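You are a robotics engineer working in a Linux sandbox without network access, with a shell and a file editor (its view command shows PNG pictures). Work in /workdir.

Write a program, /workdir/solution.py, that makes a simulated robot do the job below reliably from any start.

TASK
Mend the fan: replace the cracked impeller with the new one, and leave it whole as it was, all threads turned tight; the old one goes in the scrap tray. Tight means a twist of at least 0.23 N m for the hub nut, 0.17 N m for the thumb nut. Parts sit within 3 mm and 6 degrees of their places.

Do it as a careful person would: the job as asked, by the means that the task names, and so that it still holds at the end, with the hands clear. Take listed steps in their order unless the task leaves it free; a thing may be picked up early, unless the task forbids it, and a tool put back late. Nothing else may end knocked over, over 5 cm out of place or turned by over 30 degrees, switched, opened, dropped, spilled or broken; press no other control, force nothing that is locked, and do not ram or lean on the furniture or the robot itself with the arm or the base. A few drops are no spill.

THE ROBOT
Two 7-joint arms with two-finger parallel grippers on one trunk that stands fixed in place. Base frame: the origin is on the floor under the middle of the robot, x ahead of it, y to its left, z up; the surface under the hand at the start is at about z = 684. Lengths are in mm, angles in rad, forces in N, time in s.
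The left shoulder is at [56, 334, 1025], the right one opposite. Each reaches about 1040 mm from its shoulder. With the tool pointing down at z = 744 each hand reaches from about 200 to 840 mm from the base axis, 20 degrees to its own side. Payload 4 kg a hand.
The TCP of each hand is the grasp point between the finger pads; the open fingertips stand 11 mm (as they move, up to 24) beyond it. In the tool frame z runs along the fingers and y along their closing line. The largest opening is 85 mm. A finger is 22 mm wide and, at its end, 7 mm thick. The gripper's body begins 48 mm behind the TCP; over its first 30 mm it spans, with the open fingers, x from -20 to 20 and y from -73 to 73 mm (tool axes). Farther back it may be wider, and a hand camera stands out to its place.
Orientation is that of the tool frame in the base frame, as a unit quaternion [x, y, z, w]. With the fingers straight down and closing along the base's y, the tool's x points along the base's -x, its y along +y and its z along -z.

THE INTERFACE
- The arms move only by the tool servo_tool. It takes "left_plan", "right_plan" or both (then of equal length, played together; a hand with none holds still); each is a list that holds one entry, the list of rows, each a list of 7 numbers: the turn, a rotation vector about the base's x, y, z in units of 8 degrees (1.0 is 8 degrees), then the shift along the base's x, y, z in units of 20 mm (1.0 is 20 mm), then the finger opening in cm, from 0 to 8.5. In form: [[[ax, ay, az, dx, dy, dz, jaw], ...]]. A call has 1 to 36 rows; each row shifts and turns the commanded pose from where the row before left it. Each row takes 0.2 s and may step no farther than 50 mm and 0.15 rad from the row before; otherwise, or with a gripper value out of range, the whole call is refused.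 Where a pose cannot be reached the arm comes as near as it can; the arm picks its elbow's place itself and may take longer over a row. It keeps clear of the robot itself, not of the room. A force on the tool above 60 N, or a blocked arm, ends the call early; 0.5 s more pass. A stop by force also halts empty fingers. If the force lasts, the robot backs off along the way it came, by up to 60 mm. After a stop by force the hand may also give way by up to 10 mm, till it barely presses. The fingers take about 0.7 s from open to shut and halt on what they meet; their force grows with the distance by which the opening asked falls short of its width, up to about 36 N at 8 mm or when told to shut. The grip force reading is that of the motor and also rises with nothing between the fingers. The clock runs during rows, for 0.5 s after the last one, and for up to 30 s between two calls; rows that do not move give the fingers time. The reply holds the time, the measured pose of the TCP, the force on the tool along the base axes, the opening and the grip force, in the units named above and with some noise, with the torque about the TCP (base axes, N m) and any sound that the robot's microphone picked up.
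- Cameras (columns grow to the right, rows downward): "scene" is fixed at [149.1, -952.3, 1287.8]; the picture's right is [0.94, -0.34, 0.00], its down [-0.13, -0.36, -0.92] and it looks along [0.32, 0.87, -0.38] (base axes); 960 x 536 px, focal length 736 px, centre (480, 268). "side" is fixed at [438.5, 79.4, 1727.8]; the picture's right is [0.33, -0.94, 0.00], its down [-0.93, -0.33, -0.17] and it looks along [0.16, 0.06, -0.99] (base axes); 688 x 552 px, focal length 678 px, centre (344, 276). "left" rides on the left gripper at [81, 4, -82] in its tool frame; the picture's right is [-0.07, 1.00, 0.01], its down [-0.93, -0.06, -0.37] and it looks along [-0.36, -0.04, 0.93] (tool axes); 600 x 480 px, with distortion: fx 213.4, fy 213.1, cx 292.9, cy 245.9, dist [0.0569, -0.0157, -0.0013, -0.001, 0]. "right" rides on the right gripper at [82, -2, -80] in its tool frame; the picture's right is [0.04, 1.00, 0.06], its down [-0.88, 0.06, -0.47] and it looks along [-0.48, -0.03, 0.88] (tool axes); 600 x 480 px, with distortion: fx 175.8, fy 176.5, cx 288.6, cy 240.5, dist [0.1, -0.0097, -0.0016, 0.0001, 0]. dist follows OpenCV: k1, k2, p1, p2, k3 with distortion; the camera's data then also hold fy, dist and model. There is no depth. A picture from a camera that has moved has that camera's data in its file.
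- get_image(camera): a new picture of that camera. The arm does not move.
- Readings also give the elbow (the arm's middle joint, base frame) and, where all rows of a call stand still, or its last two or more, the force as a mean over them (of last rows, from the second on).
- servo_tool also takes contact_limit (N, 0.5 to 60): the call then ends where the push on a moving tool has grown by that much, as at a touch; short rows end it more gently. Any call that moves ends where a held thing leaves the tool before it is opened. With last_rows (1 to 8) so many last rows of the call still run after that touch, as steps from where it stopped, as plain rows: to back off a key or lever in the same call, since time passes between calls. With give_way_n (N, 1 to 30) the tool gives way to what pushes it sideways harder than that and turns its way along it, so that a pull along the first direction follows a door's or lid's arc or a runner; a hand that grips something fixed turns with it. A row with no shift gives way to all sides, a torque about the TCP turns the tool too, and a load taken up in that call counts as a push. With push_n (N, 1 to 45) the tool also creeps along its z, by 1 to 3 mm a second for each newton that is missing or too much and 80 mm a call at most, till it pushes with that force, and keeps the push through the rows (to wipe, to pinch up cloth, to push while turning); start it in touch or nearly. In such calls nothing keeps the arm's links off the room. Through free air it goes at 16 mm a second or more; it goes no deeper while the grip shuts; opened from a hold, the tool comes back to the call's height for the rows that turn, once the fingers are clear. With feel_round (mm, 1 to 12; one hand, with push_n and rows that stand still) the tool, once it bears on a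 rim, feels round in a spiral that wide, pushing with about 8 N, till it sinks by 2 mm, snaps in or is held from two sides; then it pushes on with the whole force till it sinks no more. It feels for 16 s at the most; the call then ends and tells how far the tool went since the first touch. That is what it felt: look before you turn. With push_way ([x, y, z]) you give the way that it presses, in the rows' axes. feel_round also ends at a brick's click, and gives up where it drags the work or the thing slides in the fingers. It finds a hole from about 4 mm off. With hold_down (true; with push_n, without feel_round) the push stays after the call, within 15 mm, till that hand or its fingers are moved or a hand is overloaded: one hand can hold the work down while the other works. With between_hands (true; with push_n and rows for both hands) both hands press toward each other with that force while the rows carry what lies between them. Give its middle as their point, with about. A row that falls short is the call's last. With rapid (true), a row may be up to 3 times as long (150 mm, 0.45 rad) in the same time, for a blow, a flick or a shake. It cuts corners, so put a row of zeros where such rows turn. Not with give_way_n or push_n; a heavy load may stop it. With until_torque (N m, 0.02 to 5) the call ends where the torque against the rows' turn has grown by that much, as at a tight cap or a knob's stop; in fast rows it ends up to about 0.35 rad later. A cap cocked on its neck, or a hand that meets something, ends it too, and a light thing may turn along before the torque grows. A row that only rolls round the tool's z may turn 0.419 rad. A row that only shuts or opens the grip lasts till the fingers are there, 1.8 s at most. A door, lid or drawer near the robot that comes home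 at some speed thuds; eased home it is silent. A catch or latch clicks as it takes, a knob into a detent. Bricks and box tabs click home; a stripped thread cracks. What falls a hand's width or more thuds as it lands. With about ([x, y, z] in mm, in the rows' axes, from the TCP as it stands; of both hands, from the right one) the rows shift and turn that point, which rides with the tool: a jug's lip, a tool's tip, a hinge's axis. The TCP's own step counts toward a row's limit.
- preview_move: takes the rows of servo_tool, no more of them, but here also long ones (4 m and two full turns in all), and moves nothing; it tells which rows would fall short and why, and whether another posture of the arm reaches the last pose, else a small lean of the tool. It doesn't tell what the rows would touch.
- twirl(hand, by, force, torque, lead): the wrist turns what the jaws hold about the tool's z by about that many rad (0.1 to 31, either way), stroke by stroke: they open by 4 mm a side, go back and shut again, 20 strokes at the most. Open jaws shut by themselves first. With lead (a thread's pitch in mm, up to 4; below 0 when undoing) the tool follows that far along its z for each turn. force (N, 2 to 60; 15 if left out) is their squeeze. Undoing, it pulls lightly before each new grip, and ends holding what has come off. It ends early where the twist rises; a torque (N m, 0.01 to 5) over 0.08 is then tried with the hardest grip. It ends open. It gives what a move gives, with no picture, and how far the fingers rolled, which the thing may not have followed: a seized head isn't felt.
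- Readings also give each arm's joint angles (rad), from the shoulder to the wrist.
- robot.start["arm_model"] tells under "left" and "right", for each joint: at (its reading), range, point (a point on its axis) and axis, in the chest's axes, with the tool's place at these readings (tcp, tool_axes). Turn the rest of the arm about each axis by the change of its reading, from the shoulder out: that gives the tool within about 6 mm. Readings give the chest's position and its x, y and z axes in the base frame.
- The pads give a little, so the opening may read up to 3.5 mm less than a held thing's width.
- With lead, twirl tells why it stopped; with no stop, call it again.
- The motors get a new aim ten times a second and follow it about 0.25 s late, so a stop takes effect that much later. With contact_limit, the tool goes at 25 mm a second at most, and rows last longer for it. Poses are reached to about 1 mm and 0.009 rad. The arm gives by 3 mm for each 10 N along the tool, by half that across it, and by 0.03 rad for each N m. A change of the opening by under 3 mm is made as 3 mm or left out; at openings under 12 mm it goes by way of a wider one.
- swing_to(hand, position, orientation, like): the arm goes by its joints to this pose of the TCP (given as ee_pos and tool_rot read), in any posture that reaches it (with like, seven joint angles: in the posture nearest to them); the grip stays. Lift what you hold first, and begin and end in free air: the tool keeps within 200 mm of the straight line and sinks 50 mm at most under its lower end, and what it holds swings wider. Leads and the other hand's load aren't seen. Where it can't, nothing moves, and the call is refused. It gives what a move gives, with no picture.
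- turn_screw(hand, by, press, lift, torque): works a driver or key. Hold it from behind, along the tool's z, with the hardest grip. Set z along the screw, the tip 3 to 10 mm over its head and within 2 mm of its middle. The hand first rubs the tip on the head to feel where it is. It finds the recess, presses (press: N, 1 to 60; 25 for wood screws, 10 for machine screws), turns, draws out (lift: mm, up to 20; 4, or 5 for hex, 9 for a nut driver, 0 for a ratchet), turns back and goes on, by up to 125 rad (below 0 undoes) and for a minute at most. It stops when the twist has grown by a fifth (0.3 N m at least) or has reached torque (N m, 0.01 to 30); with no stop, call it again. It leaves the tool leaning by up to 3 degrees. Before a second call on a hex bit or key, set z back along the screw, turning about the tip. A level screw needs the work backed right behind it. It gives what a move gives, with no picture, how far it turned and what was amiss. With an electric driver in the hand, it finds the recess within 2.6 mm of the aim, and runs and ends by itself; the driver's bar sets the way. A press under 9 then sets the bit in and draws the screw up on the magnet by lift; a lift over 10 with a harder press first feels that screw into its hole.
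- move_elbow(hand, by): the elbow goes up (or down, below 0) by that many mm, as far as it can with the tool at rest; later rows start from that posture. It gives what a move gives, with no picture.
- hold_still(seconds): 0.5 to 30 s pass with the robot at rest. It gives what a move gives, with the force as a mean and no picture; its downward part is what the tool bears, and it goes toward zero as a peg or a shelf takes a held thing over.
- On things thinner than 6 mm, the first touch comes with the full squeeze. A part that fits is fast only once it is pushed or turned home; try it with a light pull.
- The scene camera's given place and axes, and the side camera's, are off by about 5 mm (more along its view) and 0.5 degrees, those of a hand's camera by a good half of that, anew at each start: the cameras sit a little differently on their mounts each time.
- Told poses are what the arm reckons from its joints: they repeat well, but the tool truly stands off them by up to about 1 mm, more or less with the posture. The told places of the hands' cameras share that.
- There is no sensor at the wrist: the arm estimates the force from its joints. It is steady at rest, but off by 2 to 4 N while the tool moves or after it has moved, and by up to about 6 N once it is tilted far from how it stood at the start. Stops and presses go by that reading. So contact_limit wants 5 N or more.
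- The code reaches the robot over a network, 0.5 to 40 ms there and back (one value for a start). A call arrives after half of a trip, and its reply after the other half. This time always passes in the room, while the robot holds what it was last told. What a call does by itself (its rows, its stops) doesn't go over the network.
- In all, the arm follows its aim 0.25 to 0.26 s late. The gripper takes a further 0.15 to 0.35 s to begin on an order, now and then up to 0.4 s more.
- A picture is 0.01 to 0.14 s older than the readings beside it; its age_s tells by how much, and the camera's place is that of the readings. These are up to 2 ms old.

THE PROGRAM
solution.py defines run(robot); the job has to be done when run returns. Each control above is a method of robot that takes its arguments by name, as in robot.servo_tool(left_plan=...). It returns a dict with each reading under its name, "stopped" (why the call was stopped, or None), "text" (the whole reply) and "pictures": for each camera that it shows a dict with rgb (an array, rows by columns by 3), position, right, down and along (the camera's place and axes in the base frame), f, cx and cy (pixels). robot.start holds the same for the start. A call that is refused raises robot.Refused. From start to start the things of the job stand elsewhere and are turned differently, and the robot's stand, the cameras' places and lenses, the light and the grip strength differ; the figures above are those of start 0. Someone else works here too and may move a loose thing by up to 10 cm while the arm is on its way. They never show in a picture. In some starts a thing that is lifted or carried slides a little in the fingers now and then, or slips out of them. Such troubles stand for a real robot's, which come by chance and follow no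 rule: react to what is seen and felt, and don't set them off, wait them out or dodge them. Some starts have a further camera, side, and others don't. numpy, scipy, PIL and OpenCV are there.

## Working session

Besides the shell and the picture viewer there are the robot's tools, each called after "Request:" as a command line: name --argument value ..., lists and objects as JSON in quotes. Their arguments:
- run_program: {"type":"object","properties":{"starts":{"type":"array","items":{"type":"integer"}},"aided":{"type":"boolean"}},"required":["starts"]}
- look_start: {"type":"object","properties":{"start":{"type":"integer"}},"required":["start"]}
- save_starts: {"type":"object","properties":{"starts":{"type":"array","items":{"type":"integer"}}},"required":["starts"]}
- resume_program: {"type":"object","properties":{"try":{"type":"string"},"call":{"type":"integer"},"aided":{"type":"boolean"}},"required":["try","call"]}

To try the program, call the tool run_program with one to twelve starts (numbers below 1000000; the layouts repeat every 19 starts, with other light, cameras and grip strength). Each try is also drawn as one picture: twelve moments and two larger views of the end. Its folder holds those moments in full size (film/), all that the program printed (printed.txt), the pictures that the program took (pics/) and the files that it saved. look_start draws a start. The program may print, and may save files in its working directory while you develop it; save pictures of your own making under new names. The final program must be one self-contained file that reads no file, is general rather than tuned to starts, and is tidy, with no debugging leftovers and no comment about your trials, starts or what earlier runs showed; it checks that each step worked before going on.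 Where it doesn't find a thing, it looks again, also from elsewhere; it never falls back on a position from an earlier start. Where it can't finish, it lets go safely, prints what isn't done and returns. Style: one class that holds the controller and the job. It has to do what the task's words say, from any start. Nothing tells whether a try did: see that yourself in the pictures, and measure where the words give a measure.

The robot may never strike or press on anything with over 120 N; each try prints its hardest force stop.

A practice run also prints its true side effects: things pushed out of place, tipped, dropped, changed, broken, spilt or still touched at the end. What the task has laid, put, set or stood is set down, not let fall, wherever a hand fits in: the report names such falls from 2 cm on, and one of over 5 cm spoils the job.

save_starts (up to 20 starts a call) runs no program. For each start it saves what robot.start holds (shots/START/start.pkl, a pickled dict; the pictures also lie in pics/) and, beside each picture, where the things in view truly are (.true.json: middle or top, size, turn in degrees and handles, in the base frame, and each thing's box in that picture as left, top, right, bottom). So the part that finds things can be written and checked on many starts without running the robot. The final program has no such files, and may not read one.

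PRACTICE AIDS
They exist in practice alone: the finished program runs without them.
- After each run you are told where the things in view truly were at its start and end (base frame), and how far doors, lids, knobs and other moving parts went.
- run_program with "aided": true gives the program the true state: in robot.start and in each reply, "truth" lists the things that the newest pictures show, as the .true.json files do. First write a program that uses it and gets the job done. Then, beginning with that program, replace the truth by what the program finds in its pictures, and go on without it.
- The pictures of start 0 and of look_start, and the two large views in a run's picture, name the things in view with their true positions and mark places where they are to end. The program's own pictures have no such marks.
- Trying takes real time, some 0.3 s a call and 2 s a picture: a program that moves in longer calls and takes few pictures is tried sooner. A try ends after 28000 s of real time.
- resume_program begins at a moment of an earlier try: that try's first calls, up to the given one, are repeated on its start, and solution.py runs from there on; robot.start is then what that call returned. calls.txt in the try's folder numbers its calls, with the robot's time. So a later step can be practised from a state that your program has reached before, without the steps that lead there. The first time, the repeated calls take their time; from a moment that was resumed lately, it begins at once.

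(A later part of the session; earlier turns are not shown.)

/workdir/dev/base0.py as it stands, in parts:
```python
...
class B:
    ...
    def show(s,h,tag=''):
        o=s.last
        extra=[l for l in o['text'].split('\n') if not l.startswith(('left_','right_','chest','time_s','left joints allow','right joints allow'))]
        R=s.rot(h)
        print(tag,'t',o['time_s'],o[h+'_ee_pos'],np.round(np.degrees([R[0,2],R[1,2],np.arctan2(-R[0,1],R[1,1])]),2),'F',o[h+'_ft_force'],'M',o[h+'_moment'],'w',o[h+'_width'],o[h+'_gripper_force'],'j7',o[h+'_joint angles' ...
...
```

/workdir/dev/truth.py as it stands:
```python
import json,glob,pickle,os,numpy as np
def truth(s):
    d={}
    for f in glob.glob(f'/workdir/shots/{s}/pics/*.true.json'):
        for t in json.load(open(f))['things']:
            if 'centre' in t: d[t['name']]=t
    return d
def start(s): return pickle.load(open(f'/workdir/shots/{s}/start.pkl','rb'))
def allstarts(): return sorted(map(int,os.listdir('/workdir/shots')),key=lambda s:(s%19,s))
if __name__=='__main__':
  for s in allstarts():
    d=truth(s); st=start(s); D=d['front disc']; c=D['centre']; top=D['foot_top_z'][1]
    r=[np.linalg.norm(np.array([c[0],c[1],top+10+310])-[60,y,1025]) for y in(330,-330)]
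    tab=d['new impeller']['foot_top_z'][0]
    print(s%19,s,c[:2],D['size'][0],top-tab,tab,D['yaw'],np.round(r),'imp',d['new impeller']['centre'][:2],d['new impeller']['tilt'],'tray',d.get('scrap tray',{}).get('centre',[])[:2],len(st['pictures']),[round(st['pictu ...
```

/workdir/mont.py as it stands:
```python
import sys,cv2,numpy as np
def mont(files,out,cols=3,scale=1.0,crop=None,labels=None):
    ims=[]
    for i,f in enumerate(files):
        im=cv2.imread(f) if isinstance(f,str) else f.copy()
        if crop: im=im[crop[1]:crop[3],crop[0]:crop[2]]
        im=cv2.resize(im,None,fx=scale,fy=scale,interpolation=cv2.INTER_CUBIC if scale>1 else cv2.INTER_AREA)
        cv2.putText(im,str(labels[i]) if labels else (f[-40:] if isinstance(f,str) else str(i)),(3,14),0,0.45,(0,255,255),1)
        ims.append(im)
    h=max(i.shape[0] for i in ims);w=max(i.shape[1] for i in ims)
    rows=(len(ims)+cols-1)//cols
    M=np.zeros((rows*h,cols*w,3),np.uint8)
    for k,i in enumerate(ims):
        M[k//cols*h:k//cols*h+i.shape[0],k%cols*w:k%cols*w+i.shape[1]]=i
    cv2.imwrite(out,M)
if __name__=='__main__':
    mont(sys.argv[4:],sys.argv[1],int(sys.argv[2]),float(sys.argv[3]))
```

View /workdir/v/m.png

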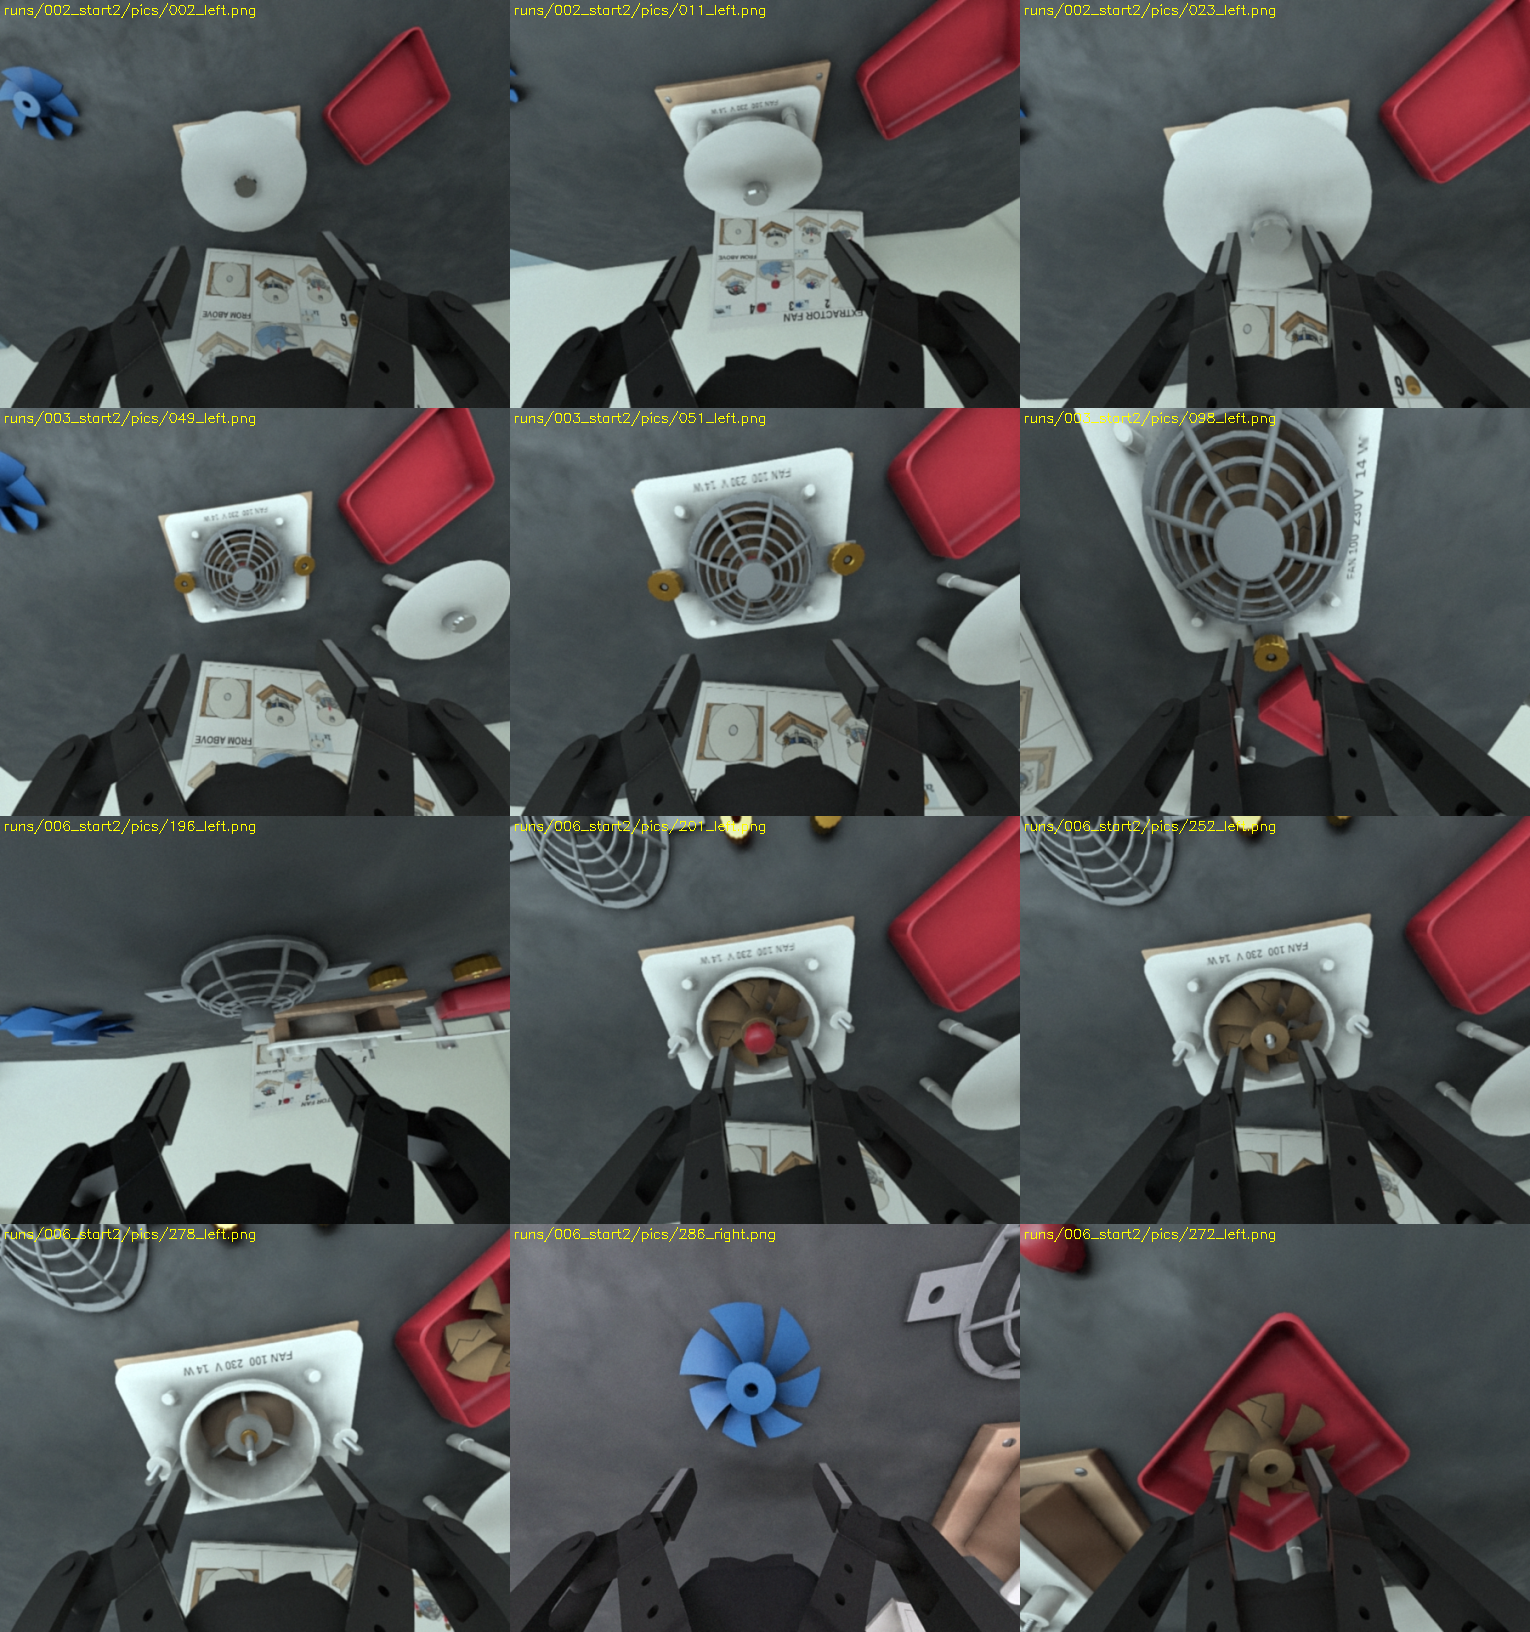

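```bash
cd /workdir && python3 - <<'E'
from mont import mont
f=[];l=[]
for s in range(19):
    for h in('left','right'):
        f.append(f'shots/{s}/pics/000_{h}.png'); l.append(f'{s} {h}')
mont(f,'v/m.png',6,0.5,None,l)
E
```

```text
(no output)
```

View /workdir/v/m.png

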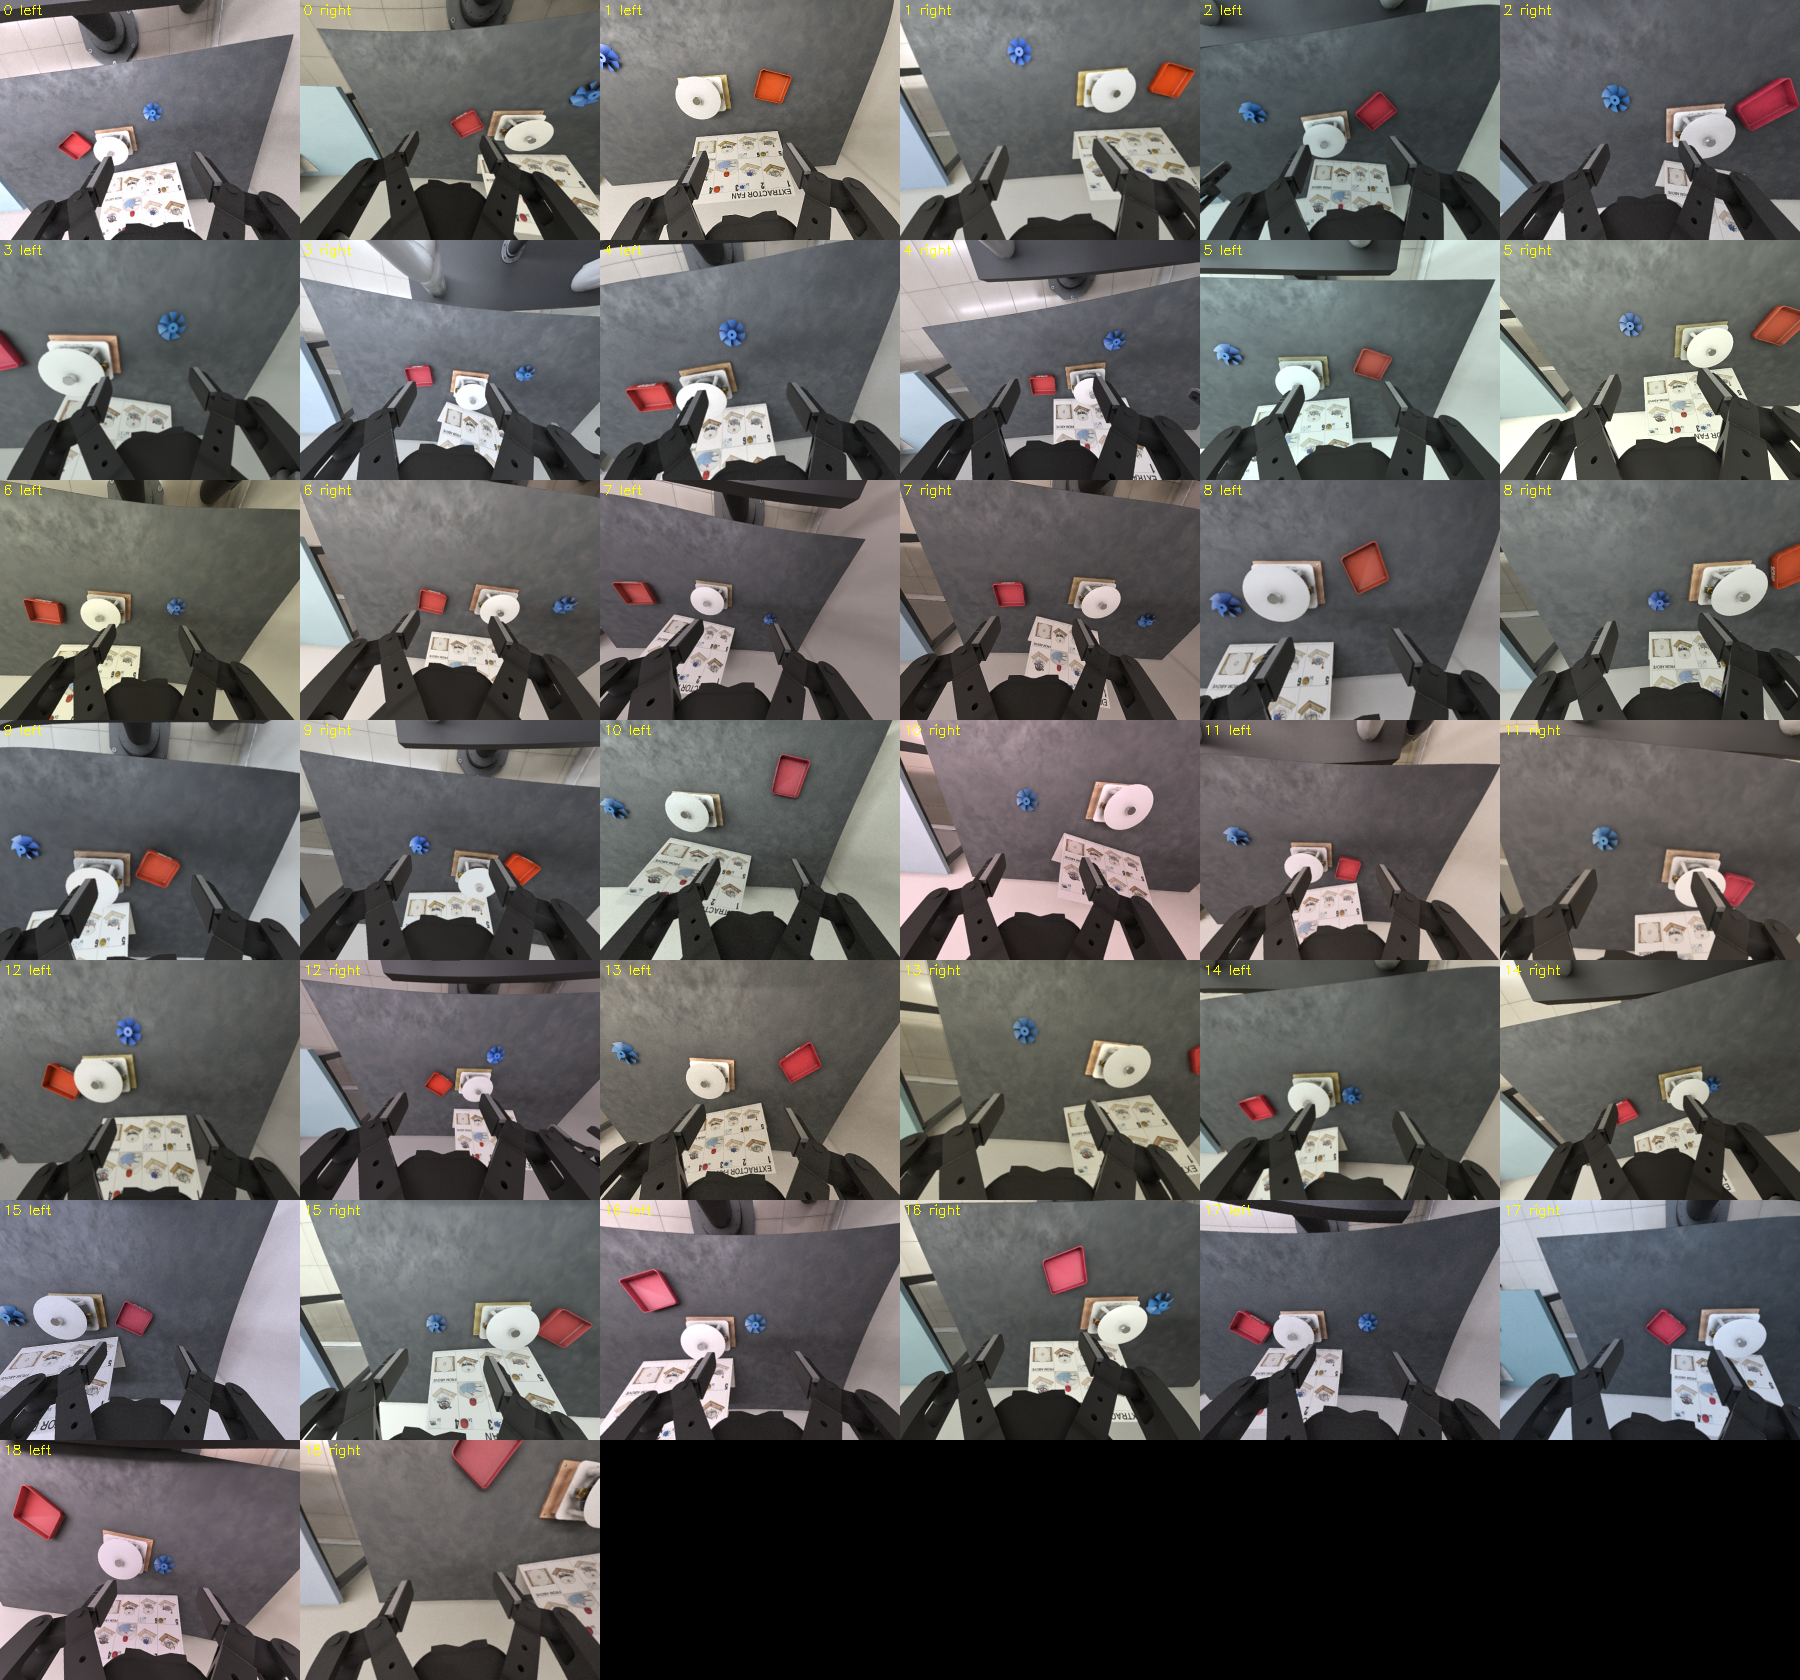

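```bash
cd /workdir && python3 - <<'E'
import sys; sys.path.insert(0,'dev')
from truth import *
for s in range(19):
    st=start(s); d=truth(s)
    print(s,st['left_ee_pos'],st['right_ee_pos'],d['new impeller']['foot_top_z'][0],st['left_joint angles'][6],st['right_joint angles'][6],st['left_elbow'])
print(st.keys()); print({k:(v if k!='rgb' else v.shape) for k,v in st['pictures']['left'].items()})
E
grep -h -o "\['.*" runs/*/printed.txt | sed 's/[0-9.-]\+/N/g' | sort | uniq -c | sort -rn | cut -c1-420 | head -30
```

```text
0 [457.4, 292.6, 1073.1] [513.7, -176.2, 990.8] 684.0 2.552 2.464 [200.1, 471.9, 1396.0]
1 [523.2, 146.9, 1017.2] [491.5, -232.0, 1043.9] 649.0 2.508 2.546 [278.2, 332.8, 1385.1]
2 [355.8, 121.7, 1191.0] [429.3, -162.5, 1117.7] 826.0 2.531 2.583 [105.9, 304.0, 1442.1]
3 [457.1, 54.0, 1150.6] [287.8, -242.5, 1237.7] 851.0 2.45 2.527 [222.1, 256.8, 1406.0]
4 [433.5, 153.2, 1133.7] [349.5, -140.9, 1203.6] 803.0 2.564 2.562 [173.9, 331.0, 1430.0]
5 [377.9, 262.9, 1134.3] [446.3, -113.4, 1131.9] 765.0 2.232 2.505 [193.2, 508.9, 1382.0]
6 [528.6, 125.8, 997.5] [490.5, -234.3, 1051.6] 700.0 2.468 2.498 [293.0, 322.0, 1374.9]
7 [450.1, 93.9, 1103.3] [450.6, -305.2, 1076.9] 704.0 2.475 2.478 [207.0, 293.9, 1417.0]
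8 [539.0, 70.1, 1060.5] [485.5, -347.1, 1037.4] 714.0 2.187 -2.684 [362.9, 326.0, 1315.9]
9 [458.4, 39.4, 1160.1] [384.5, -253.4, 1165.2] 784.0 2.492 2.396 [217.0, 231.0, 1401.8]
10 [520.7, 156.1, 1036.2] [519.8, -356.6, 1025.3] 654.0 2.482 -2.609 [278.0, 352.0, 1384.1]
11 [399.9, 225.9, 1146.5] [356.5, -120.2, 1152.4] 804.0 2.724 2.52 [115.0, 359.9, 1441.0]
12 [538.3, 74.5, 1062.8] [385.1, -251.8, 1150.7] 745.0 2.498 2.463 [291.1, 268.2, 1370.9]
13 [521.2, 154.4, 976.3] [573.0, -265.2, 971.1] 620.0 2.47 2.553 [289.9, 346.0, 1376.8]
14 [387.4, 246.9, 1150.2] [366.8, -81.8, 1158.7] 802.0 2.861 2.463 [88.2, 341.0, 1445.0]
15 [533.9, 375.5, 970.8] [537.1, -82.2, 971.0] 654.0 -2.588 2.456 [275.0, 222.0, 1370.0]
16 [507.0, 196.2, 1013.7] [500.2, -213.0, 999.8] 690.0 2.567 2.548 [253.0, 366.9, 1397.1]
17 [442.9, 314.9, 1095.2] [434.5, -151.7, 1107.9] 740.0 -2.768 2.498 [147.9, 206.0, 1417.0]
18 [375.8, -8.5, 999.9] [511.3, -529.2, 951.1] 657.0 2.346 -2.426 [172.1, 208.0, 1411.8]
dict_keys(['stopped', 'text', 'time_s', 'left_ee_pos', 'left_tool_rot', 'left_ft_force', 'left_moment', 'left_width', 'left_gripper_force', 'left_joint angles', 'left_elbow', 'right_ee_pos', 'right_tool_rot', 'right_ft_force', 'right_moment', 'right_width', 'right_gripper_force', 'right_joint angles', 'right_elbow', 'chest position', 'chest axes', 'pictures', 'arm_model'])
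{'position': array([ 296.8,  -12.1, 1083.1]), 'right': array([-0.0543,  0.9962, -0.0677]), 'down': array([0.8904, 0.079 , 0.4483]), 'along': array([ 0.452 , -0.0359, -0.8913]), 'f': 211.3, 'cx': 300.8, 'cy': 250.5, 'fy': 211.3, 'dist': array([ 0.1   , -0.0209,  0.0001,  0.0002,  0.    ]), 'model': 'radial', 'age_s': 0.028, 'rgb': (480, 600, 3)}
     10 ['right hand out of reach, approached as far as the arm can: row N (row N: joint N at its end (N is at the shoulder); short by N mm and N rad)']
      8 ['fingers rolled: N', 'strokes: N']
      7 ['stops so far: N']
      6 ['fingers rolled: N', 'strokes: N', 'stopped: the twist at the wrist rose to the torque asked for']
      5 ['heard: pop']
      4 ['stops so far: N', 'stopped in row N (right hand): the arm was blocked (hand on something outside); the commanded pose is now the measured one']
      3 ['stops so far: N', 'fingers rolled: N', 'strokes: N', 'stopped: the jaws are shut, and hold nothing']
      3 ['left hand out of reach, approached as far as the arm can: row N (row N: the arm would meet the other arm; short by N mm and N rad)']
      3 ['left hand out of reach, approached as far as the arm can: row N (row N: joint N at its end (N is at the shoulder); short by N mm and N rad)', "left joints allow a turn about the tool's z of: [N, N]"]
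      3 ['fingers rolled: N', 'strokes: N', 'stopped: the jaws are shut, and hold nothing']
      2 ['stopped in row N (right hand): the torque grew by the amount asked; the commanded pose is now the measured one']
      2 ['stopped in row N (left hand): the torque grew by the amount asked; the commanded pose is now the measured one']
      1 ['the right tool went since the first touch: [N, N, N]', 'stopped in row N (right hand): it sank and bears again, or is held from two sides; the commanded pose is now the measured one']
      1 ['stopped', 'text', 'time_s', 'left_ee_pos', 'left_tool_rot', 'left_ft_force', 'left_moment', 'left_width', 'left_gripper_force', 'left_joint angles', 'left_elbow', 'right_ee_pos', 'right_tool_rot', 'right_ft_force', 'right_moment', 'right_width', 'right_gripper_force', 'right_joint angles', 'right_elbow', "left joints allow a turn about the tool's z of", 'chest position', 'chest axes', 'truth', 'pictures']) 
      1 ['stopped', 'text', 'taken', 'truth', 'pictures'])
      1 ['right hand out of reach, approached as far as the arm can: row N (row N: joint N at its end (N is at the shoulder); short by N mm and N rad)', 'stops so far: N']
      1 ['left hand out of reach, approached as far as the arm can: row N (row N: joint N, N at its end (N is at the shoulder); short by N mm and N rad)']
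      1 ['heard: thud']
      1 ['fingers rolled: N', 'strokes: N', 'stopped: it has come off its thread and is still held']
```

```bash
cd /workdir && mkdir -p src && grep -h -o "stopped in row.*" runs/*/printed.txt | sed 's/[0-9.-]\+/N/g' | sort | uniq -c | sort -rn | cut -c1-520 | head; grep -h "swing_to" runs/*/calls.txt | head -3; grep -n "swing" -A3 solution.py | head -20
cat > src/0_head.py <<'E'
"""Mends an extractor fan: strips it, swaps its impeller and builds it up again.

Lengths are in mm and angles in rad. The fingers always point straight down, so a pose of a hand
is a position and a yaw. The position of a part is the middle of its foot.
"""
from types import SimpleNamespace as Record

import cv2
import numpy as np
from scipy import ndimage
from scipy.optimize import least_squares
from scipy.spatial.transform import Rotation

# The fan's proportions, for a disc 150 wide whose knob ends 125 above the table; widths and
# heights are scaled to the fan that is found.
#   rings: round edges as (radius, height, 1 if the part lies inside the edge else -1)
#   grip: width of the round boss it is held by, and height of the fingertips over its foot
#   seat: height of its foot over the table when fitted; perch: top of the pin it goes onto
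#   marks: count, angle, half width and (radius, height) points of what shows its yaw
#   thread: height at which a nut's thread takes; torque: twist it is tightened to
DISC = dict(
    colour="white", radius=75.0, height=77.5, rings=[(75.0, 55.4, 1)], grip=(27.4, 63.5),
    seat=47.6, perch=58.6, marks=(4, np.pi / 4, 5.5, [(62.2, 4.0), (62.2, 10.0), (62.2, 16.0)]))
GUARD = dict(
    colour="grey", radius=77.0, height=36.5, grip=(24.0, 26.5), seat=62.0, perch=78.0,
    rings=[(49.7, 3.5, 1), (44.5, 2.0, -1), (12.0, 36.5, 1)],
    marks=(2, 0.0, 10.1, [(55.0, 3.0), (59.0, 3.0), (72.0, 3.0)]))
THUMB_NUT = dict(
    colour="brass", radius=10.6, height=13.6, rings=[(10.6, 13.0, 1)], grip=(21.4, 4.5),
    seat=65.5, perch=78.0, marks=None, thread=72.0, torque=0.27)
HUB_NUT = dict(
    colour="red", radius=11.4, height=15.0, rings=[(11.4, 10.0, 1)], grip=(22.7, 2.5),
    seat=64.9, perch=74.0, marks=None, thread=71.0, torque=0.34)
IMPELLER = dict(
    radius=43.0, height=23.7, rings=[(43.0, 8.0, 1)], grip=(29.0, 16.5), seat=41.1, perch=74.0,
    marks=(7, 0.0, 10.0, [(30.0, 8.0), (36.0, 8.0)]))
TRAY = dict(colour="red", radius=84.0, height=27.4, sides=(114.0, 128.0), floor=3.3)
STUD_RADIUS = 65.8
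PITCH = 1.1

SIDES = {"left": 1, "right": -1}
SHOULDER = np.array([60.0, 330.0, 1025.0])
WRIST_HEIGHT = 310.0
WRIST_REACH = 722.0
HALF_STROKE = 2.9
CELL = 4.0
E
cat > src/1_motion.py <<'E'


def up(height):
    return np.array([0.0, 0.0, height])


def heading(angle):
    return np.stack([np.cos(angle), np.sin(angle), np.zeros_like(angle)], -1)


def wrap(angle, period=2 * np.pi):
    return (angle + period / 2) % period - period / 2


def apart(a, b):
    """Distance as seen from above."""
    return np.linalg.norm(np.asarray(a)[..., :2] - np.asarray(b)[..., :2], axis=-1)


def at_height(point, height):
    return np.array([point[0], point[1], height])


def pointing_down(yaw):
    return Rotation.from_euler("z", yaw).as_matrix() @ np.diag([-1.0, 1.0, -1.0])


def fingertip(opening):
    """How far the fingertips stand beyond the TCP at this opening."""
    return np.sqrt(57.15 ** 2 - (opening / 2 - 5.2) ** 2) - 32.95


def grid(centre, half, cell):
    """A level square of points; its first index runs along x and its second along y."""
    steps = np.arange(-int(half / cell), int(half / cell) + 1) * cell
    x, y = np.meshgrid(steps, steps, indexing="ij")
    return np.stack([x, y, np.zeros_like(x)], -1) + centre


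def require(condition, complaint):
    if not condition:
        raise RuntimeError(complaint)


class FanRepair:
    """The controller of both arms, and the job."""

    def __init__(self, robot):
        self.robot = robot
        self.reply = robot.start
        self.arms = [Record(name=name, side=side, shoulder=SHOULDER * [1, side, 1], yaw=0.0,
                            jaw=85.0, trim=np.zeros(6)) for name, side in SIDES.items()]
        for self.arm in self.arms:
            self.adopt_pose()
        self.disc = self.new_part("front disc", DISC)
        self.guard = self.new_part("guard", GUARD)
        self.thumb_nuts = [self.new_part("thumb nut", THUMB_NUT) for _ in range(2)]
        self.hub_nut = self.new_part("hub nut", HUB_NUT)
        self.old = self.new_part("cracked impeller", dict(IMPELLER, colour="brown"))
        self.new = self.new_part("new impeller", dict(IMPELLER, colour="blue"), "table")
        self.tray = self.new_part("scrap tray", TRAY, "table")
        self.parts = [self.disc, self.guard, *self.thumb_nuts, self.hub_nut, self.old, self.new,
                      self.tray]
        self.held = None
        self.fan = None
        self.table = None
        self.wide = self.tall = 1.0

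    @staticmethod
    def new_part(name, shape, where="fan"):
        return Record(name=name, where=where, pos=None, yaw=0.0, **shape)

    # ---- readings ----

    def read(self, key):
        return np.array(self.reply[f"{self.arm.name}_{key}"], float)

    def tool_axes(self):
        return Rotation.from_quat(self.read("tool_rot")).as_matrix()

    def tool_yaw(self):
        axes = self.tool_axes()
        return self.arm.yaw + wrap(np.arctan2(-axes[0, 1], axes[1, 1]) - self.arm.yaw)

    def adopt_pose(self):
        """Takes the measured pose for the commanded one, as the robot does after some stops."""
        arm = self.arm
        arm.aim, arm.yaw = self.read("ee_pos"), self.tool_yaw()
        arm.lean = Rotation.from_matrix(pointing_down(arm.yaw) @ self.tool_axes().T).as_rotvec()

    # ---- reach ----

    @staticmethod
    def slack(arm, points):
        """How much farther the arm could stretch with its TCP at these points."""
        return WRIST_REACH - np.linalg.norm(points + up(WRIST_HEIGHT) - arm.shoulder, axis=-1)

    def within_reach(self, pos):
        """The nearest point at the same height that the working arm can reach."""
        out = pos + up(WRIST_HEIGHT) - self.arm.shoulder
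        span = np.hypot(out[0], out[1])
        allowed = np.clip(span, 250.0, np.sqrt(WRIST_REACH ** 2 - out[2] ** 2))
        return pos + at_height(out, 0.0) * (allowed / span - 1)

    def easy_yaw(self, pos):
        """The yaw that leaves the wrist in the middle of its range at this position."""
        out = pos - self.arm.shoulder
        return np.pi + np.arctan2(out[1], out[0])

    # ---- motion ----

    def play(self, rows, **options):
        """Plays rows of (turn, shift) and tells why they were cut short, if they were."""
        arm = self.arm
        plan = [[*map(float, np.degrees(turn) / 8), *map(float, shift / 20), float(arm.jaw / 10)]
                for turn, shift in rows]
        for first in range(0, len(plan), 36):
            self.reply = self.robot.servo_tool(
                **{f"{arm.name}_plan": [plan[first:first + 36]]}, **options)
            if self.reply["stopped"]:
                return self.reply["stopped"]
            if "out of reach" in self.reply["text"]:
                self.adopt_pose()
                raise RuntimeError(f"a pose is out of the {arm.name} arm's reach")
        return None

    def move(self, pos=None, yaw=None, step=40.0, rest=0, **options):
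        """Goes straight to a pose. A stop is an error unless the options ask for one."""
        arm = self.arm
        pos = arm.aim if pos is None else pos
        yaw = arm.yaw if yaw is None else yaw
        start, shift, turn = arm.aim, pos - arm.aim, yaw - arm.yaw
        turn_step = 0.4 if not shift[:2].any() and abs(shift[2]) < 8 else 0.14
        count = int(np.ceil(max(np.linalg.norm(shift) / step, abs(turn) / turn_step, 1)))
        rows = [(arm.lean, up(0))] if arm.lean.any() else []
        rows += [(up(turn / count), shift / count)] * count + [(up(0), up(0))] * rest
        arm.aim, arm.yaw, arm.lean = pos, yaw - turn / 2, np.zeros(3)
        stop = self.play(rows, **options)
        if stop and ("is now the measured one" in self.reply["text"] or abs(turn) > 0.05):
            self.adopt_pose()
        else:
            arm.yaw = yaw
            if stop and shift.any():
                arm.aim = start + shift * ((self.read("ee_pos") - start) @ shift) / (shift @ shift)
        require(options or not stop, f"the {arm.name} arm was stopped: {stop}")
        return stop

    def settle(self, pos, yaw):
        """Goes to a pose and works off what the arm falls short of it."""
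        self.move(pos, yaw)
        for _ in range(3):
            miss, twist = pos - self.read("ee_pos"), yaw - self.tool_yaw()
            if np.hypot(miss[0], miss[1]) < 0.3 and abs(twist) < 0.004:
                break
            self.move(self.arm.aim + at_height(miss, 0.0), self.arm.yaw + twist)

    def touch(self, height, force=6.0):
        """Sinks slowly to a height, or till the tool meets something; tells whether it did."""
        return bool(self.move(at_height(self.arm.aim, height), step=2.0, contact_limit=force))

    def set_jaw(self, opening):
        self.arm.jaw = opening
        self.move()
        return float(self.read("width"))
E
```

```text
     27 stopped in row N (left hand): the force on the tool changed by as much as was asked; the commanded pose now lies on the row's line, as far along as the tool got"]
      7 stopped in row N (right hand): the force on the tool changed by as much as was asked; the commanded pose now lies on the row's line, as far along as the tool got"]
      4 stopped in row N (right hand): the arm was blocked (hand on something outside); the commanded pose is now the measured one']
      2 stopped in row N (right hand): the torque grew by the amount asked; the commanded pose is now the measured one']
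      2 stopped in row N (left hand): the torque grew by the amount asked; the commanded pose is now the measured one']
      1 stopped in row N (right hand): it sank and bears again, or is held from two sides; the commanded pose is now the measured one']
      1 stopped in row N (left hand): the force on the tool changed by as much as was asked; the commanded pose now lies on the row's line, as far along as the tool got ["left joints allow a turn about the tool's z of: [N, N]", "stopped in row N (left hand): the force on the tool changed by as much as was asked; the commanded pose now lies on the row's line, as far along as the tool got"]
2 11.9 s swing_to
2 12.1 s swing_to
120:    b.note(robot.swing_to(hand=h,position=[480,sg*250,top+200],orientation=list(Rot.from_matrix(down(np.pi)).as_quat()),like=like)); b.sync(h); b.show(h,'X swing'); print(b.last[h+'_joint angles'])
121-    R=down(np.pi)
122-    b.move(h,[c[0],c[1],top+60],R,jaw=45); b.move(h,[c[0],c[1],top+11]); b.grip(h,0)
123-    b.rel(h,[0,0,30],step=2); b.rel(h,[0,0,70])
```

```bash
cd /workdir && cat > src/2_vision.py <<'E'

    # ---- seeing ----

    def new_view(self, picture):
        """A picture of the working arm's camera, white-balanced on the table that fills it."""
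        rgb = picture["rgb"].astype(np.float32)
        upper = rgb[:len(rgb) // 2:3, ::3].reshape(-1, 3)
        rgb /= np.median(upper / (upper.mean(1, keepdims=True) + 0.1), 0)
        return Record(
            arm=self.arm, rgb=rgb, lens=picture, dark=np.median(upper), maps={},
            eye=np.array(picture["position"], float), jaw=float(self.read("width")),
            axes=np.array([picture[key] for key in ("right", "down", "along")], float).T,
            tcp=self.read("ee_pos"), tool=self.tool_axes())

    def look(self):
        return self.new_view(self.robot.get_image(camera=self.arm.name)["pictures"][self.arm.name])

    @staticmethod
    def pixels(view, points):
        """Where points appear in a picture, with the camera's mounting error trimmed out."""
        trim, lens = view.arm.trim, view.lens
        axes = Rotation.from_rotvec(view.tool @ trim[3:] / 100).as_matrix() @ view.axes
        rays = (points - view.eye - view.tool @ trim[:3]) @ axes
        depth = np.maximum(rays[..., 2], 1.0)
        x, y = rays[..., 0] / depth, rays[..., 1] / depth
        k1, k2, p1, p2, k3 = lens.get("dist", np.zeros(5))
        r2 = np.minimum(x * x + y * y, 3.0)
        gain = 1 + r2 * (k1 + r2 * (k2 + r2 * k3))
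        column = lens["f"] * (x * gain + 2 * p1 * x * y + p2 * (r2 + 2 * x * x))
        row = lens.get("fy", lens["f"]) * (y * gain + 2 * p2 * x * y + p1 * (r2 + 2 * y * y))
        return np.stack([column + lens["cx"], row + lens["cy"]], -1)

    def sample(self, view, image, points):
        """An image's values at points, and which of the points the hand's own fingers let show."""
        pixels = self.pixels(view, points)
        seen = np.all((pixels > 3) & (pixels < np.array(image.shape[::-1]) - 4), -1)
        eye, local = (view.eye - view.tcp) @ view.tool, (points - view.tcp) @ view.tool
        for across in (17.0, 0.0, -15.0):
            share = (eye[0] - across) / np.maximum(eye[0] - local[..., 0], 1e-3)
            cut = eye + share[..., None] * (local - eye)
            back, aside = fingertip(view.jaw) + 4 - cut[..., 2], abs(cut[..., 1]) - view.jaw / 2
            seen &= ~((share < 1) & (back > 0) & (aside < 14 + 0.6 * back)
                      & ((aside > -3) | (back > 55)))
        return ndimage.map_coordinates(image, [pixels[..., 1], pixels[..., 0]], order=1), seen

    @staticmethod
    def colour_map(view, colour):
        """How strongly each pixel shows a colour; a thing of that colour stands out by about 1."""
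        if colour not in view.maps:
            low, high = view.rgb.min(2), view.rgb.max(2)
            if colour in ("white", "grey"):
                strength = low / (view.dark * (1.5 if colour == "white" else 0.7))
            else:
                middle, spread = HUES[colour]
                hue = cv2.cvtColor(view.rgb / 255, cv2.COLOR_RGB2HSV)[..., 0]
                match = np.clip((spread - abs(wrap(hue - middle, 360))) / 8 + 0.5, 0, 1)
                strength = match * (high - low) / view.dark
            view.maps[colour] = strength.astype(np.float32)
        return view.maps[colour]

    def vote(self, views, colour, rings, centre, half, cell):
        """The place near a centre where round edges fit best, and the share of them that shows."""
        places = grid(centre, half + rings[0][0], cell)
        total = weight = 0.0
        for radius, height, sign in rings:
            offsets = grid(np.zeros(3), radius + 3 * cell, cell)
            distance = np.linalg.norm(offsets, axis=-1) + 1e-6
            ring = np.exp(-0.5 * ((distance - radius) / (0.7 * cell)) ** 2)
            ring /= ring.sum()
            for view in views:
                image, seen = self.sample(view, self.colour_map(view, colour), places + up(height))
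                slopes = np.gradient(ndimage.gaussian_filter(image.astype(float), 0.8))
                for axis, slope in enumerate(slopes):
                    total -= cv2.filter2D(seen * slope / np.hypot(np.hypot(*slopes), 0.06), -1,
                                          sign * ring * offsets[..., axis] / distance,
                                          borderType=cv2.BORDER_CONSTANT)
                weight += cv2.filter2D(seen.astype(float), -1, ring)
        score = total / np.maximum(weight, 0.5 * len(rings) * len(views))
        score[apart(places, centre) > half] = 0
        best = np.unravel_index(score.argmax(), score.shape)
        return places[best], score[best]

    @staticmethod
    def outline(rings, centre, scale):
        """Points on round edges, and the way from each toward the background."""
        outward = heading(np.arange(60) * np.pi / 30)
        points = [centre + up(height) + outward * radius * scale for radius, height, _ in rings]
        return np.vstack(points), np.vstack([outward * sign for _, _, sign in rings])

    def find_edges(self, view, colour, points, outward, span):
        """The sharpest fall of a colour within a span of each point, and which ones are clear."""
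        steps = np.linspace(-span - 3, span + 3, 81)
        lines = points[:, None] + steps[:, None] * outward[:, None]
        values, seen = self.sample(view, self.colour_map(view, colour), lines)
        step = steps[1] - steps[0]
        fall = -ndimage.gaussian_filter1d(values, 0.8 / step, axis=1, order=1) / step
        best = np.where(abs(steps) <= span, fall, -np.inf).argmax(1)
        each = np.arange(len(best))
        before, peak, after = (fall[each, best + k] for k in (-1, 0, 1))
        clear = seen.all(1) & (peak > 0.04) & (peak >= before) & (peak >= after)
        return lines[each, best], clear

    def fit(self, views, colour, rings, centre, free_height=False, trim=False):
        """Fits round edges closely; gives their centre and scale. It can trim the camera too."""
        arm = views[0].arm
        guess = np.r_[centre, 1.0, arm.trim]
        free = np.r_[True, True, free_height, True, [trim] * 6]

        def misses(values, edges):
            guess[free] = values
            arm.trim = guess[4:].copy()
            points = self.outline(rings, guess[:3], guess[3])[0]
            found = [((self.pixels(view, points[clear]) - pixels) * normals).sum(1)
                     for view, clear, pixels, normals in edges]
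            return np.concatenate(found + [guess[4:] / [6, 6, 6, 1, 1, 1], [guess[3] - 1]])

        for span in (max(0.13 * rings[0][0], 3.0), 3.0, 2.0):
            points, outward = self.outline(rings, guess[:3], guess[3])
            edges = []
            for view in views:
                found, clear = self.find_edges(view, colour, points, outward, span)
                pixels = self.pixels(view, found[clear])
                along = self.pixels(view, (found + np.cross(outward, up(0.3)))[clear]) - pixels
                normals = along[:, ::-1] * [1, -1] / np.linalg.norm(along, axis=1, keepdims=True)
                edges.append((view, clear, pixels, normals))
            result = least_squares(misses, guess[free], args=(edges,), loss="cauchy",
                                   f_scale=span / 5, x_scale="jac")
            misses(result.x, edges)
        return guess[:3].copy(), guess[3]

    def rings(self, part):
        return [(radius * self.wide, height * self.tall, sign)
                for radius, height, sign in part.rings]

    def find_yaw(self, views, part):
        """The yaw, nearest to the known one, at which a part's legs, ears or blades show."""
        count, angle, half_width, marks = part.marks
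        yaws = part.yaw + np.linspace(-np.pi, np.pi, 721) / count
        ways = (yaws + angle)[:, None, None] + np.arange(count)[:, None] * 2 * np.pi / count
        aside = np.linspace(-2, 2, 40)
        score = 0.0
        for view in views:
            for radius, height in marks:
                spread = heading(ways) * radius + heading(ways + np.pi / 2) * (
                    half_width * aside[:, None])
                values, seen = self.sample(view, self.colour_map(view, part.colour),
                                           part.pos + up(height * self.tall) + spread * self.wide)
                score += (seen.all(2) * (values * np.sign(1 - abs(aside))).sum(2)).sum(1)
        return yaws[ndimage.gaussian_filter1d(score, 3, mode="wrap").argmax()]

    def bare_table(self, view, places):
        """Which of a grid's places show as bare table, and which are in view at all."""
        grey = cv2.GaussianBlur(view.rgb.mean(2), (0, 0), 1.0)
        tint = np.ptp(cv2.GaussianBlur(view.rgb, (0, 0), 1.5), axis=2)
        slope = np.hypot(*np.gradient(grey))
        bare = (tint < 0.3 * grey) & (slope < 0.07 * grey + 1) & (grey < 1.8 * view.dark)
        values, seen = self.sample(view, bare.astype(np.float32), places)
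        return seen & (values > 0.5), seen
E
python3 - <<'E'
p='/workdir/src/0_head.py'; t=open(p).read()
t=t.replace('PITCH = 1.1\n','PITCH = 1.1\nHUES = {"red": (-3, 27), "brass": (43, 19), "brown": (40, 18), "blue": (217, 32)}\n')
open(p,'w').write(t)
E
cat > dev/t_disc.py <<'E'
import sys,time; sys.path.insert(0,'dev')
from truth import *
exec(''.join(open('src/'+f).read() for f in ('0_head.py','1_motion.py','2_vision.py')))
np.set_printoptions(suppress=True,precision=1)
for s in allstarts():
    st=start(s); J=FanRepair(Record(start=st)); views=[]
    for J.arm in J.arms: views.append(J.new_view(st['pictures'][J.arm.name]))
    t=time.time(); low=min(a.aim[2] for a in J.arms)
    c=[(*J.vote(views,'white',[(r,0,1)],np.array([560,0,z]),260,5.0),r) for z in np.arange(low-420,low-80,12) for r in (70,77,84)]
    p,sc,r=max(c,key=lambda c:c[1]); other=max(k[1] for k in c if apart(k[0],p)>80)
    q,k=J.fit(views,'white',[(r,0,1)],p,free_height=True)
    d=truth(s); D=d['front disc']; tab=d['new impeller']['foot_top_z'][0]; z=tab+(D['foot_top_z'][1]-tab)*103/125
    print(s,p-[*D['centre'][:2],z],round(sc,2),round(other,2),q-[*D['centre'][:2],z],round(2*r*k-D['size'][0],1),round(time.time()-t,1),flush=True)
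E
python3 dev/t_disc.py
```

```text
0 [-2.   0.  -7.3] 0.83 0.44 [-3.6 -0.2 -9.2] 1.4 1.2
19 [-7. -5. -3.] 0.82 0.43 [-5.3 -6.4 -0.4] 0.4 1.1
1 [-3.   2.   7.8] 0.88 0.53 [-1.6  0.4  0.6] -0.6 1.1
2 [-2.   0.  -1.2] 0.74 0.48 [-0.2 -3.5  0.2] 3.3 1.1
21 [ 3.   0.  -1.1] 0.84 0.5 [-0.3 -1.9 -1.7] -0.0 1.1
1009 [-7.  -5.   4.1] 0.87 0.45 [-5.9 -3.5 -2.9] -1.0 1.1
3 [-1.  -2.   0.9] 0.79 0.46 [-0.4  0.9 -3.1] 0.2 1.2
22 [-6.  -2.   4.5] 0.87 0.47 [-0.  -0.1 -3.2] 2.7 1.1
4 [-9.  -3.   2.3] 0.76 0.53 [-5.9 -3.6  2. ] -1.3 1.2
23 [-9.   2.   6.6] 0.75 0.42 [-28.3   4.   22.8] -9.0 1.1
42 [ 16.   -3.  -21.8] 0.51 0.41 [ 5.6 -0.5 -9.1] -2.2 1.2
61 [-9.  -8.  10.7] 0.66 0.47 [-9.9 -2.1  6.7] -3.1 1.1
80 [ 1.  -3.   1.9] 0.57 0.44 [ 0.1  0.9 -0.8] -0.7 1.2
99 [-4.  -3.   1.7] 0.67 0.48 [ 1.9 -3.4 -2.1] 2.4 1.1
118 [-4.  -3.   3.4] 0.76 0.39 [ 2.1 -2.1 -2.1] -1.7 1.1
5 [ 0.   1.  -0.9] 0.82 0.43 [-1.6 -2.   1.7] 0.9 1.2
24 [-10.   -4.    5.1] 0.84 0.48 [-6.1 -3.6 -0.7] -0.9 1.2
50013 [-5.  -4.   5.8] 0.71 0.44 [-3.6  0.  -2.3] 1.8 1.2
6 [ 0.  -1.  -1.3] 0.86 0.28 [ 0.4  1.  -3.8] -0.8 1.1
7 [-5.  -4.  -2.3] 0.9 0.47 [-3.5 -5.9  0.5] -0.7 1.2
26 [ 0.  -3.   1.5] 0.84 0.45 [ 1.1 -1.8  0.3] 2.1 1.2
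8 [-6.  -4.   4.9] 0.87 0.46 [-3.7 -5.4  6.2] 0.4 1.1
9 [-6.  -4.  -0.3] 0.76 0.45 [-5.2 -2.9 -2.5] -1.4 1.1
28 [-1.  -4.   1.4] 0.58 0.36 [ 0.5 -4.6  0.1] 6.5 1.1
47 [  4.  -44.  -85.4] 0.48 0.39 [  0.1 -41.7 -81. ] -13.7 1.1
66 [-11.   -9.    5.4] 0.63 0.4 [-5.5 -4.  -1.3] -0.8 1.1
10 [-5.   0.   2.2] 0.88 0.46 [-0.8  0.4 -4.5] 0.5 1.1
29 [-5. -5.  7.] 0.91 0.53 [-2.1 -2.  -0. ] 0.6 1.1
11 [-2.   3.  -4.2] 0.89 0.41 [-3.2  0.9 -0.3] -1.0 1.1
12 [-3.  -4.  -3.7] 0.88 0.49 [-1.5 -1.   2.2] -1.5 1.0
13 [-6.  -4.   4.3] 0.79 0.5 [-7.1 -4.6 -0.7] 0.6 1.1
32 [-6.  -4.   6.9] 0.93 0.51 [-5.7 -3.2  3.7] 0.2 1.1
14 [-3.  -8.  -3.9] 0.84 0.42 [-6.5 -6.  -4.9] -2.8 1.2
15 [ 1.   1.  -0.6] 0.8 0.46 [ 0.6  2.5 -2.5] -1.6 1.1
16 [-4.  -1.  -4.3] 0.84 0.55 [  2.4   1.6 -10. ] 1.3 1.1
1004 [-9.  -1.   3.1] 0.74 0.44 [-1.5 -0.2 -1.5] 2.0 1.1
17 [-5.  -3.   0.2] 0.85 0.62 [-2.6 -2.3 -1.9] 0.4 1.2
18 [-4.   0.   4.9] 0.84 0.37 [-1.9 -0.9 -1.1] 1.9 1.1
37 [-4.   0.   8.4] 0.84 0.41 [-2.4 -1.4  0.8] -0.7 1.1
```

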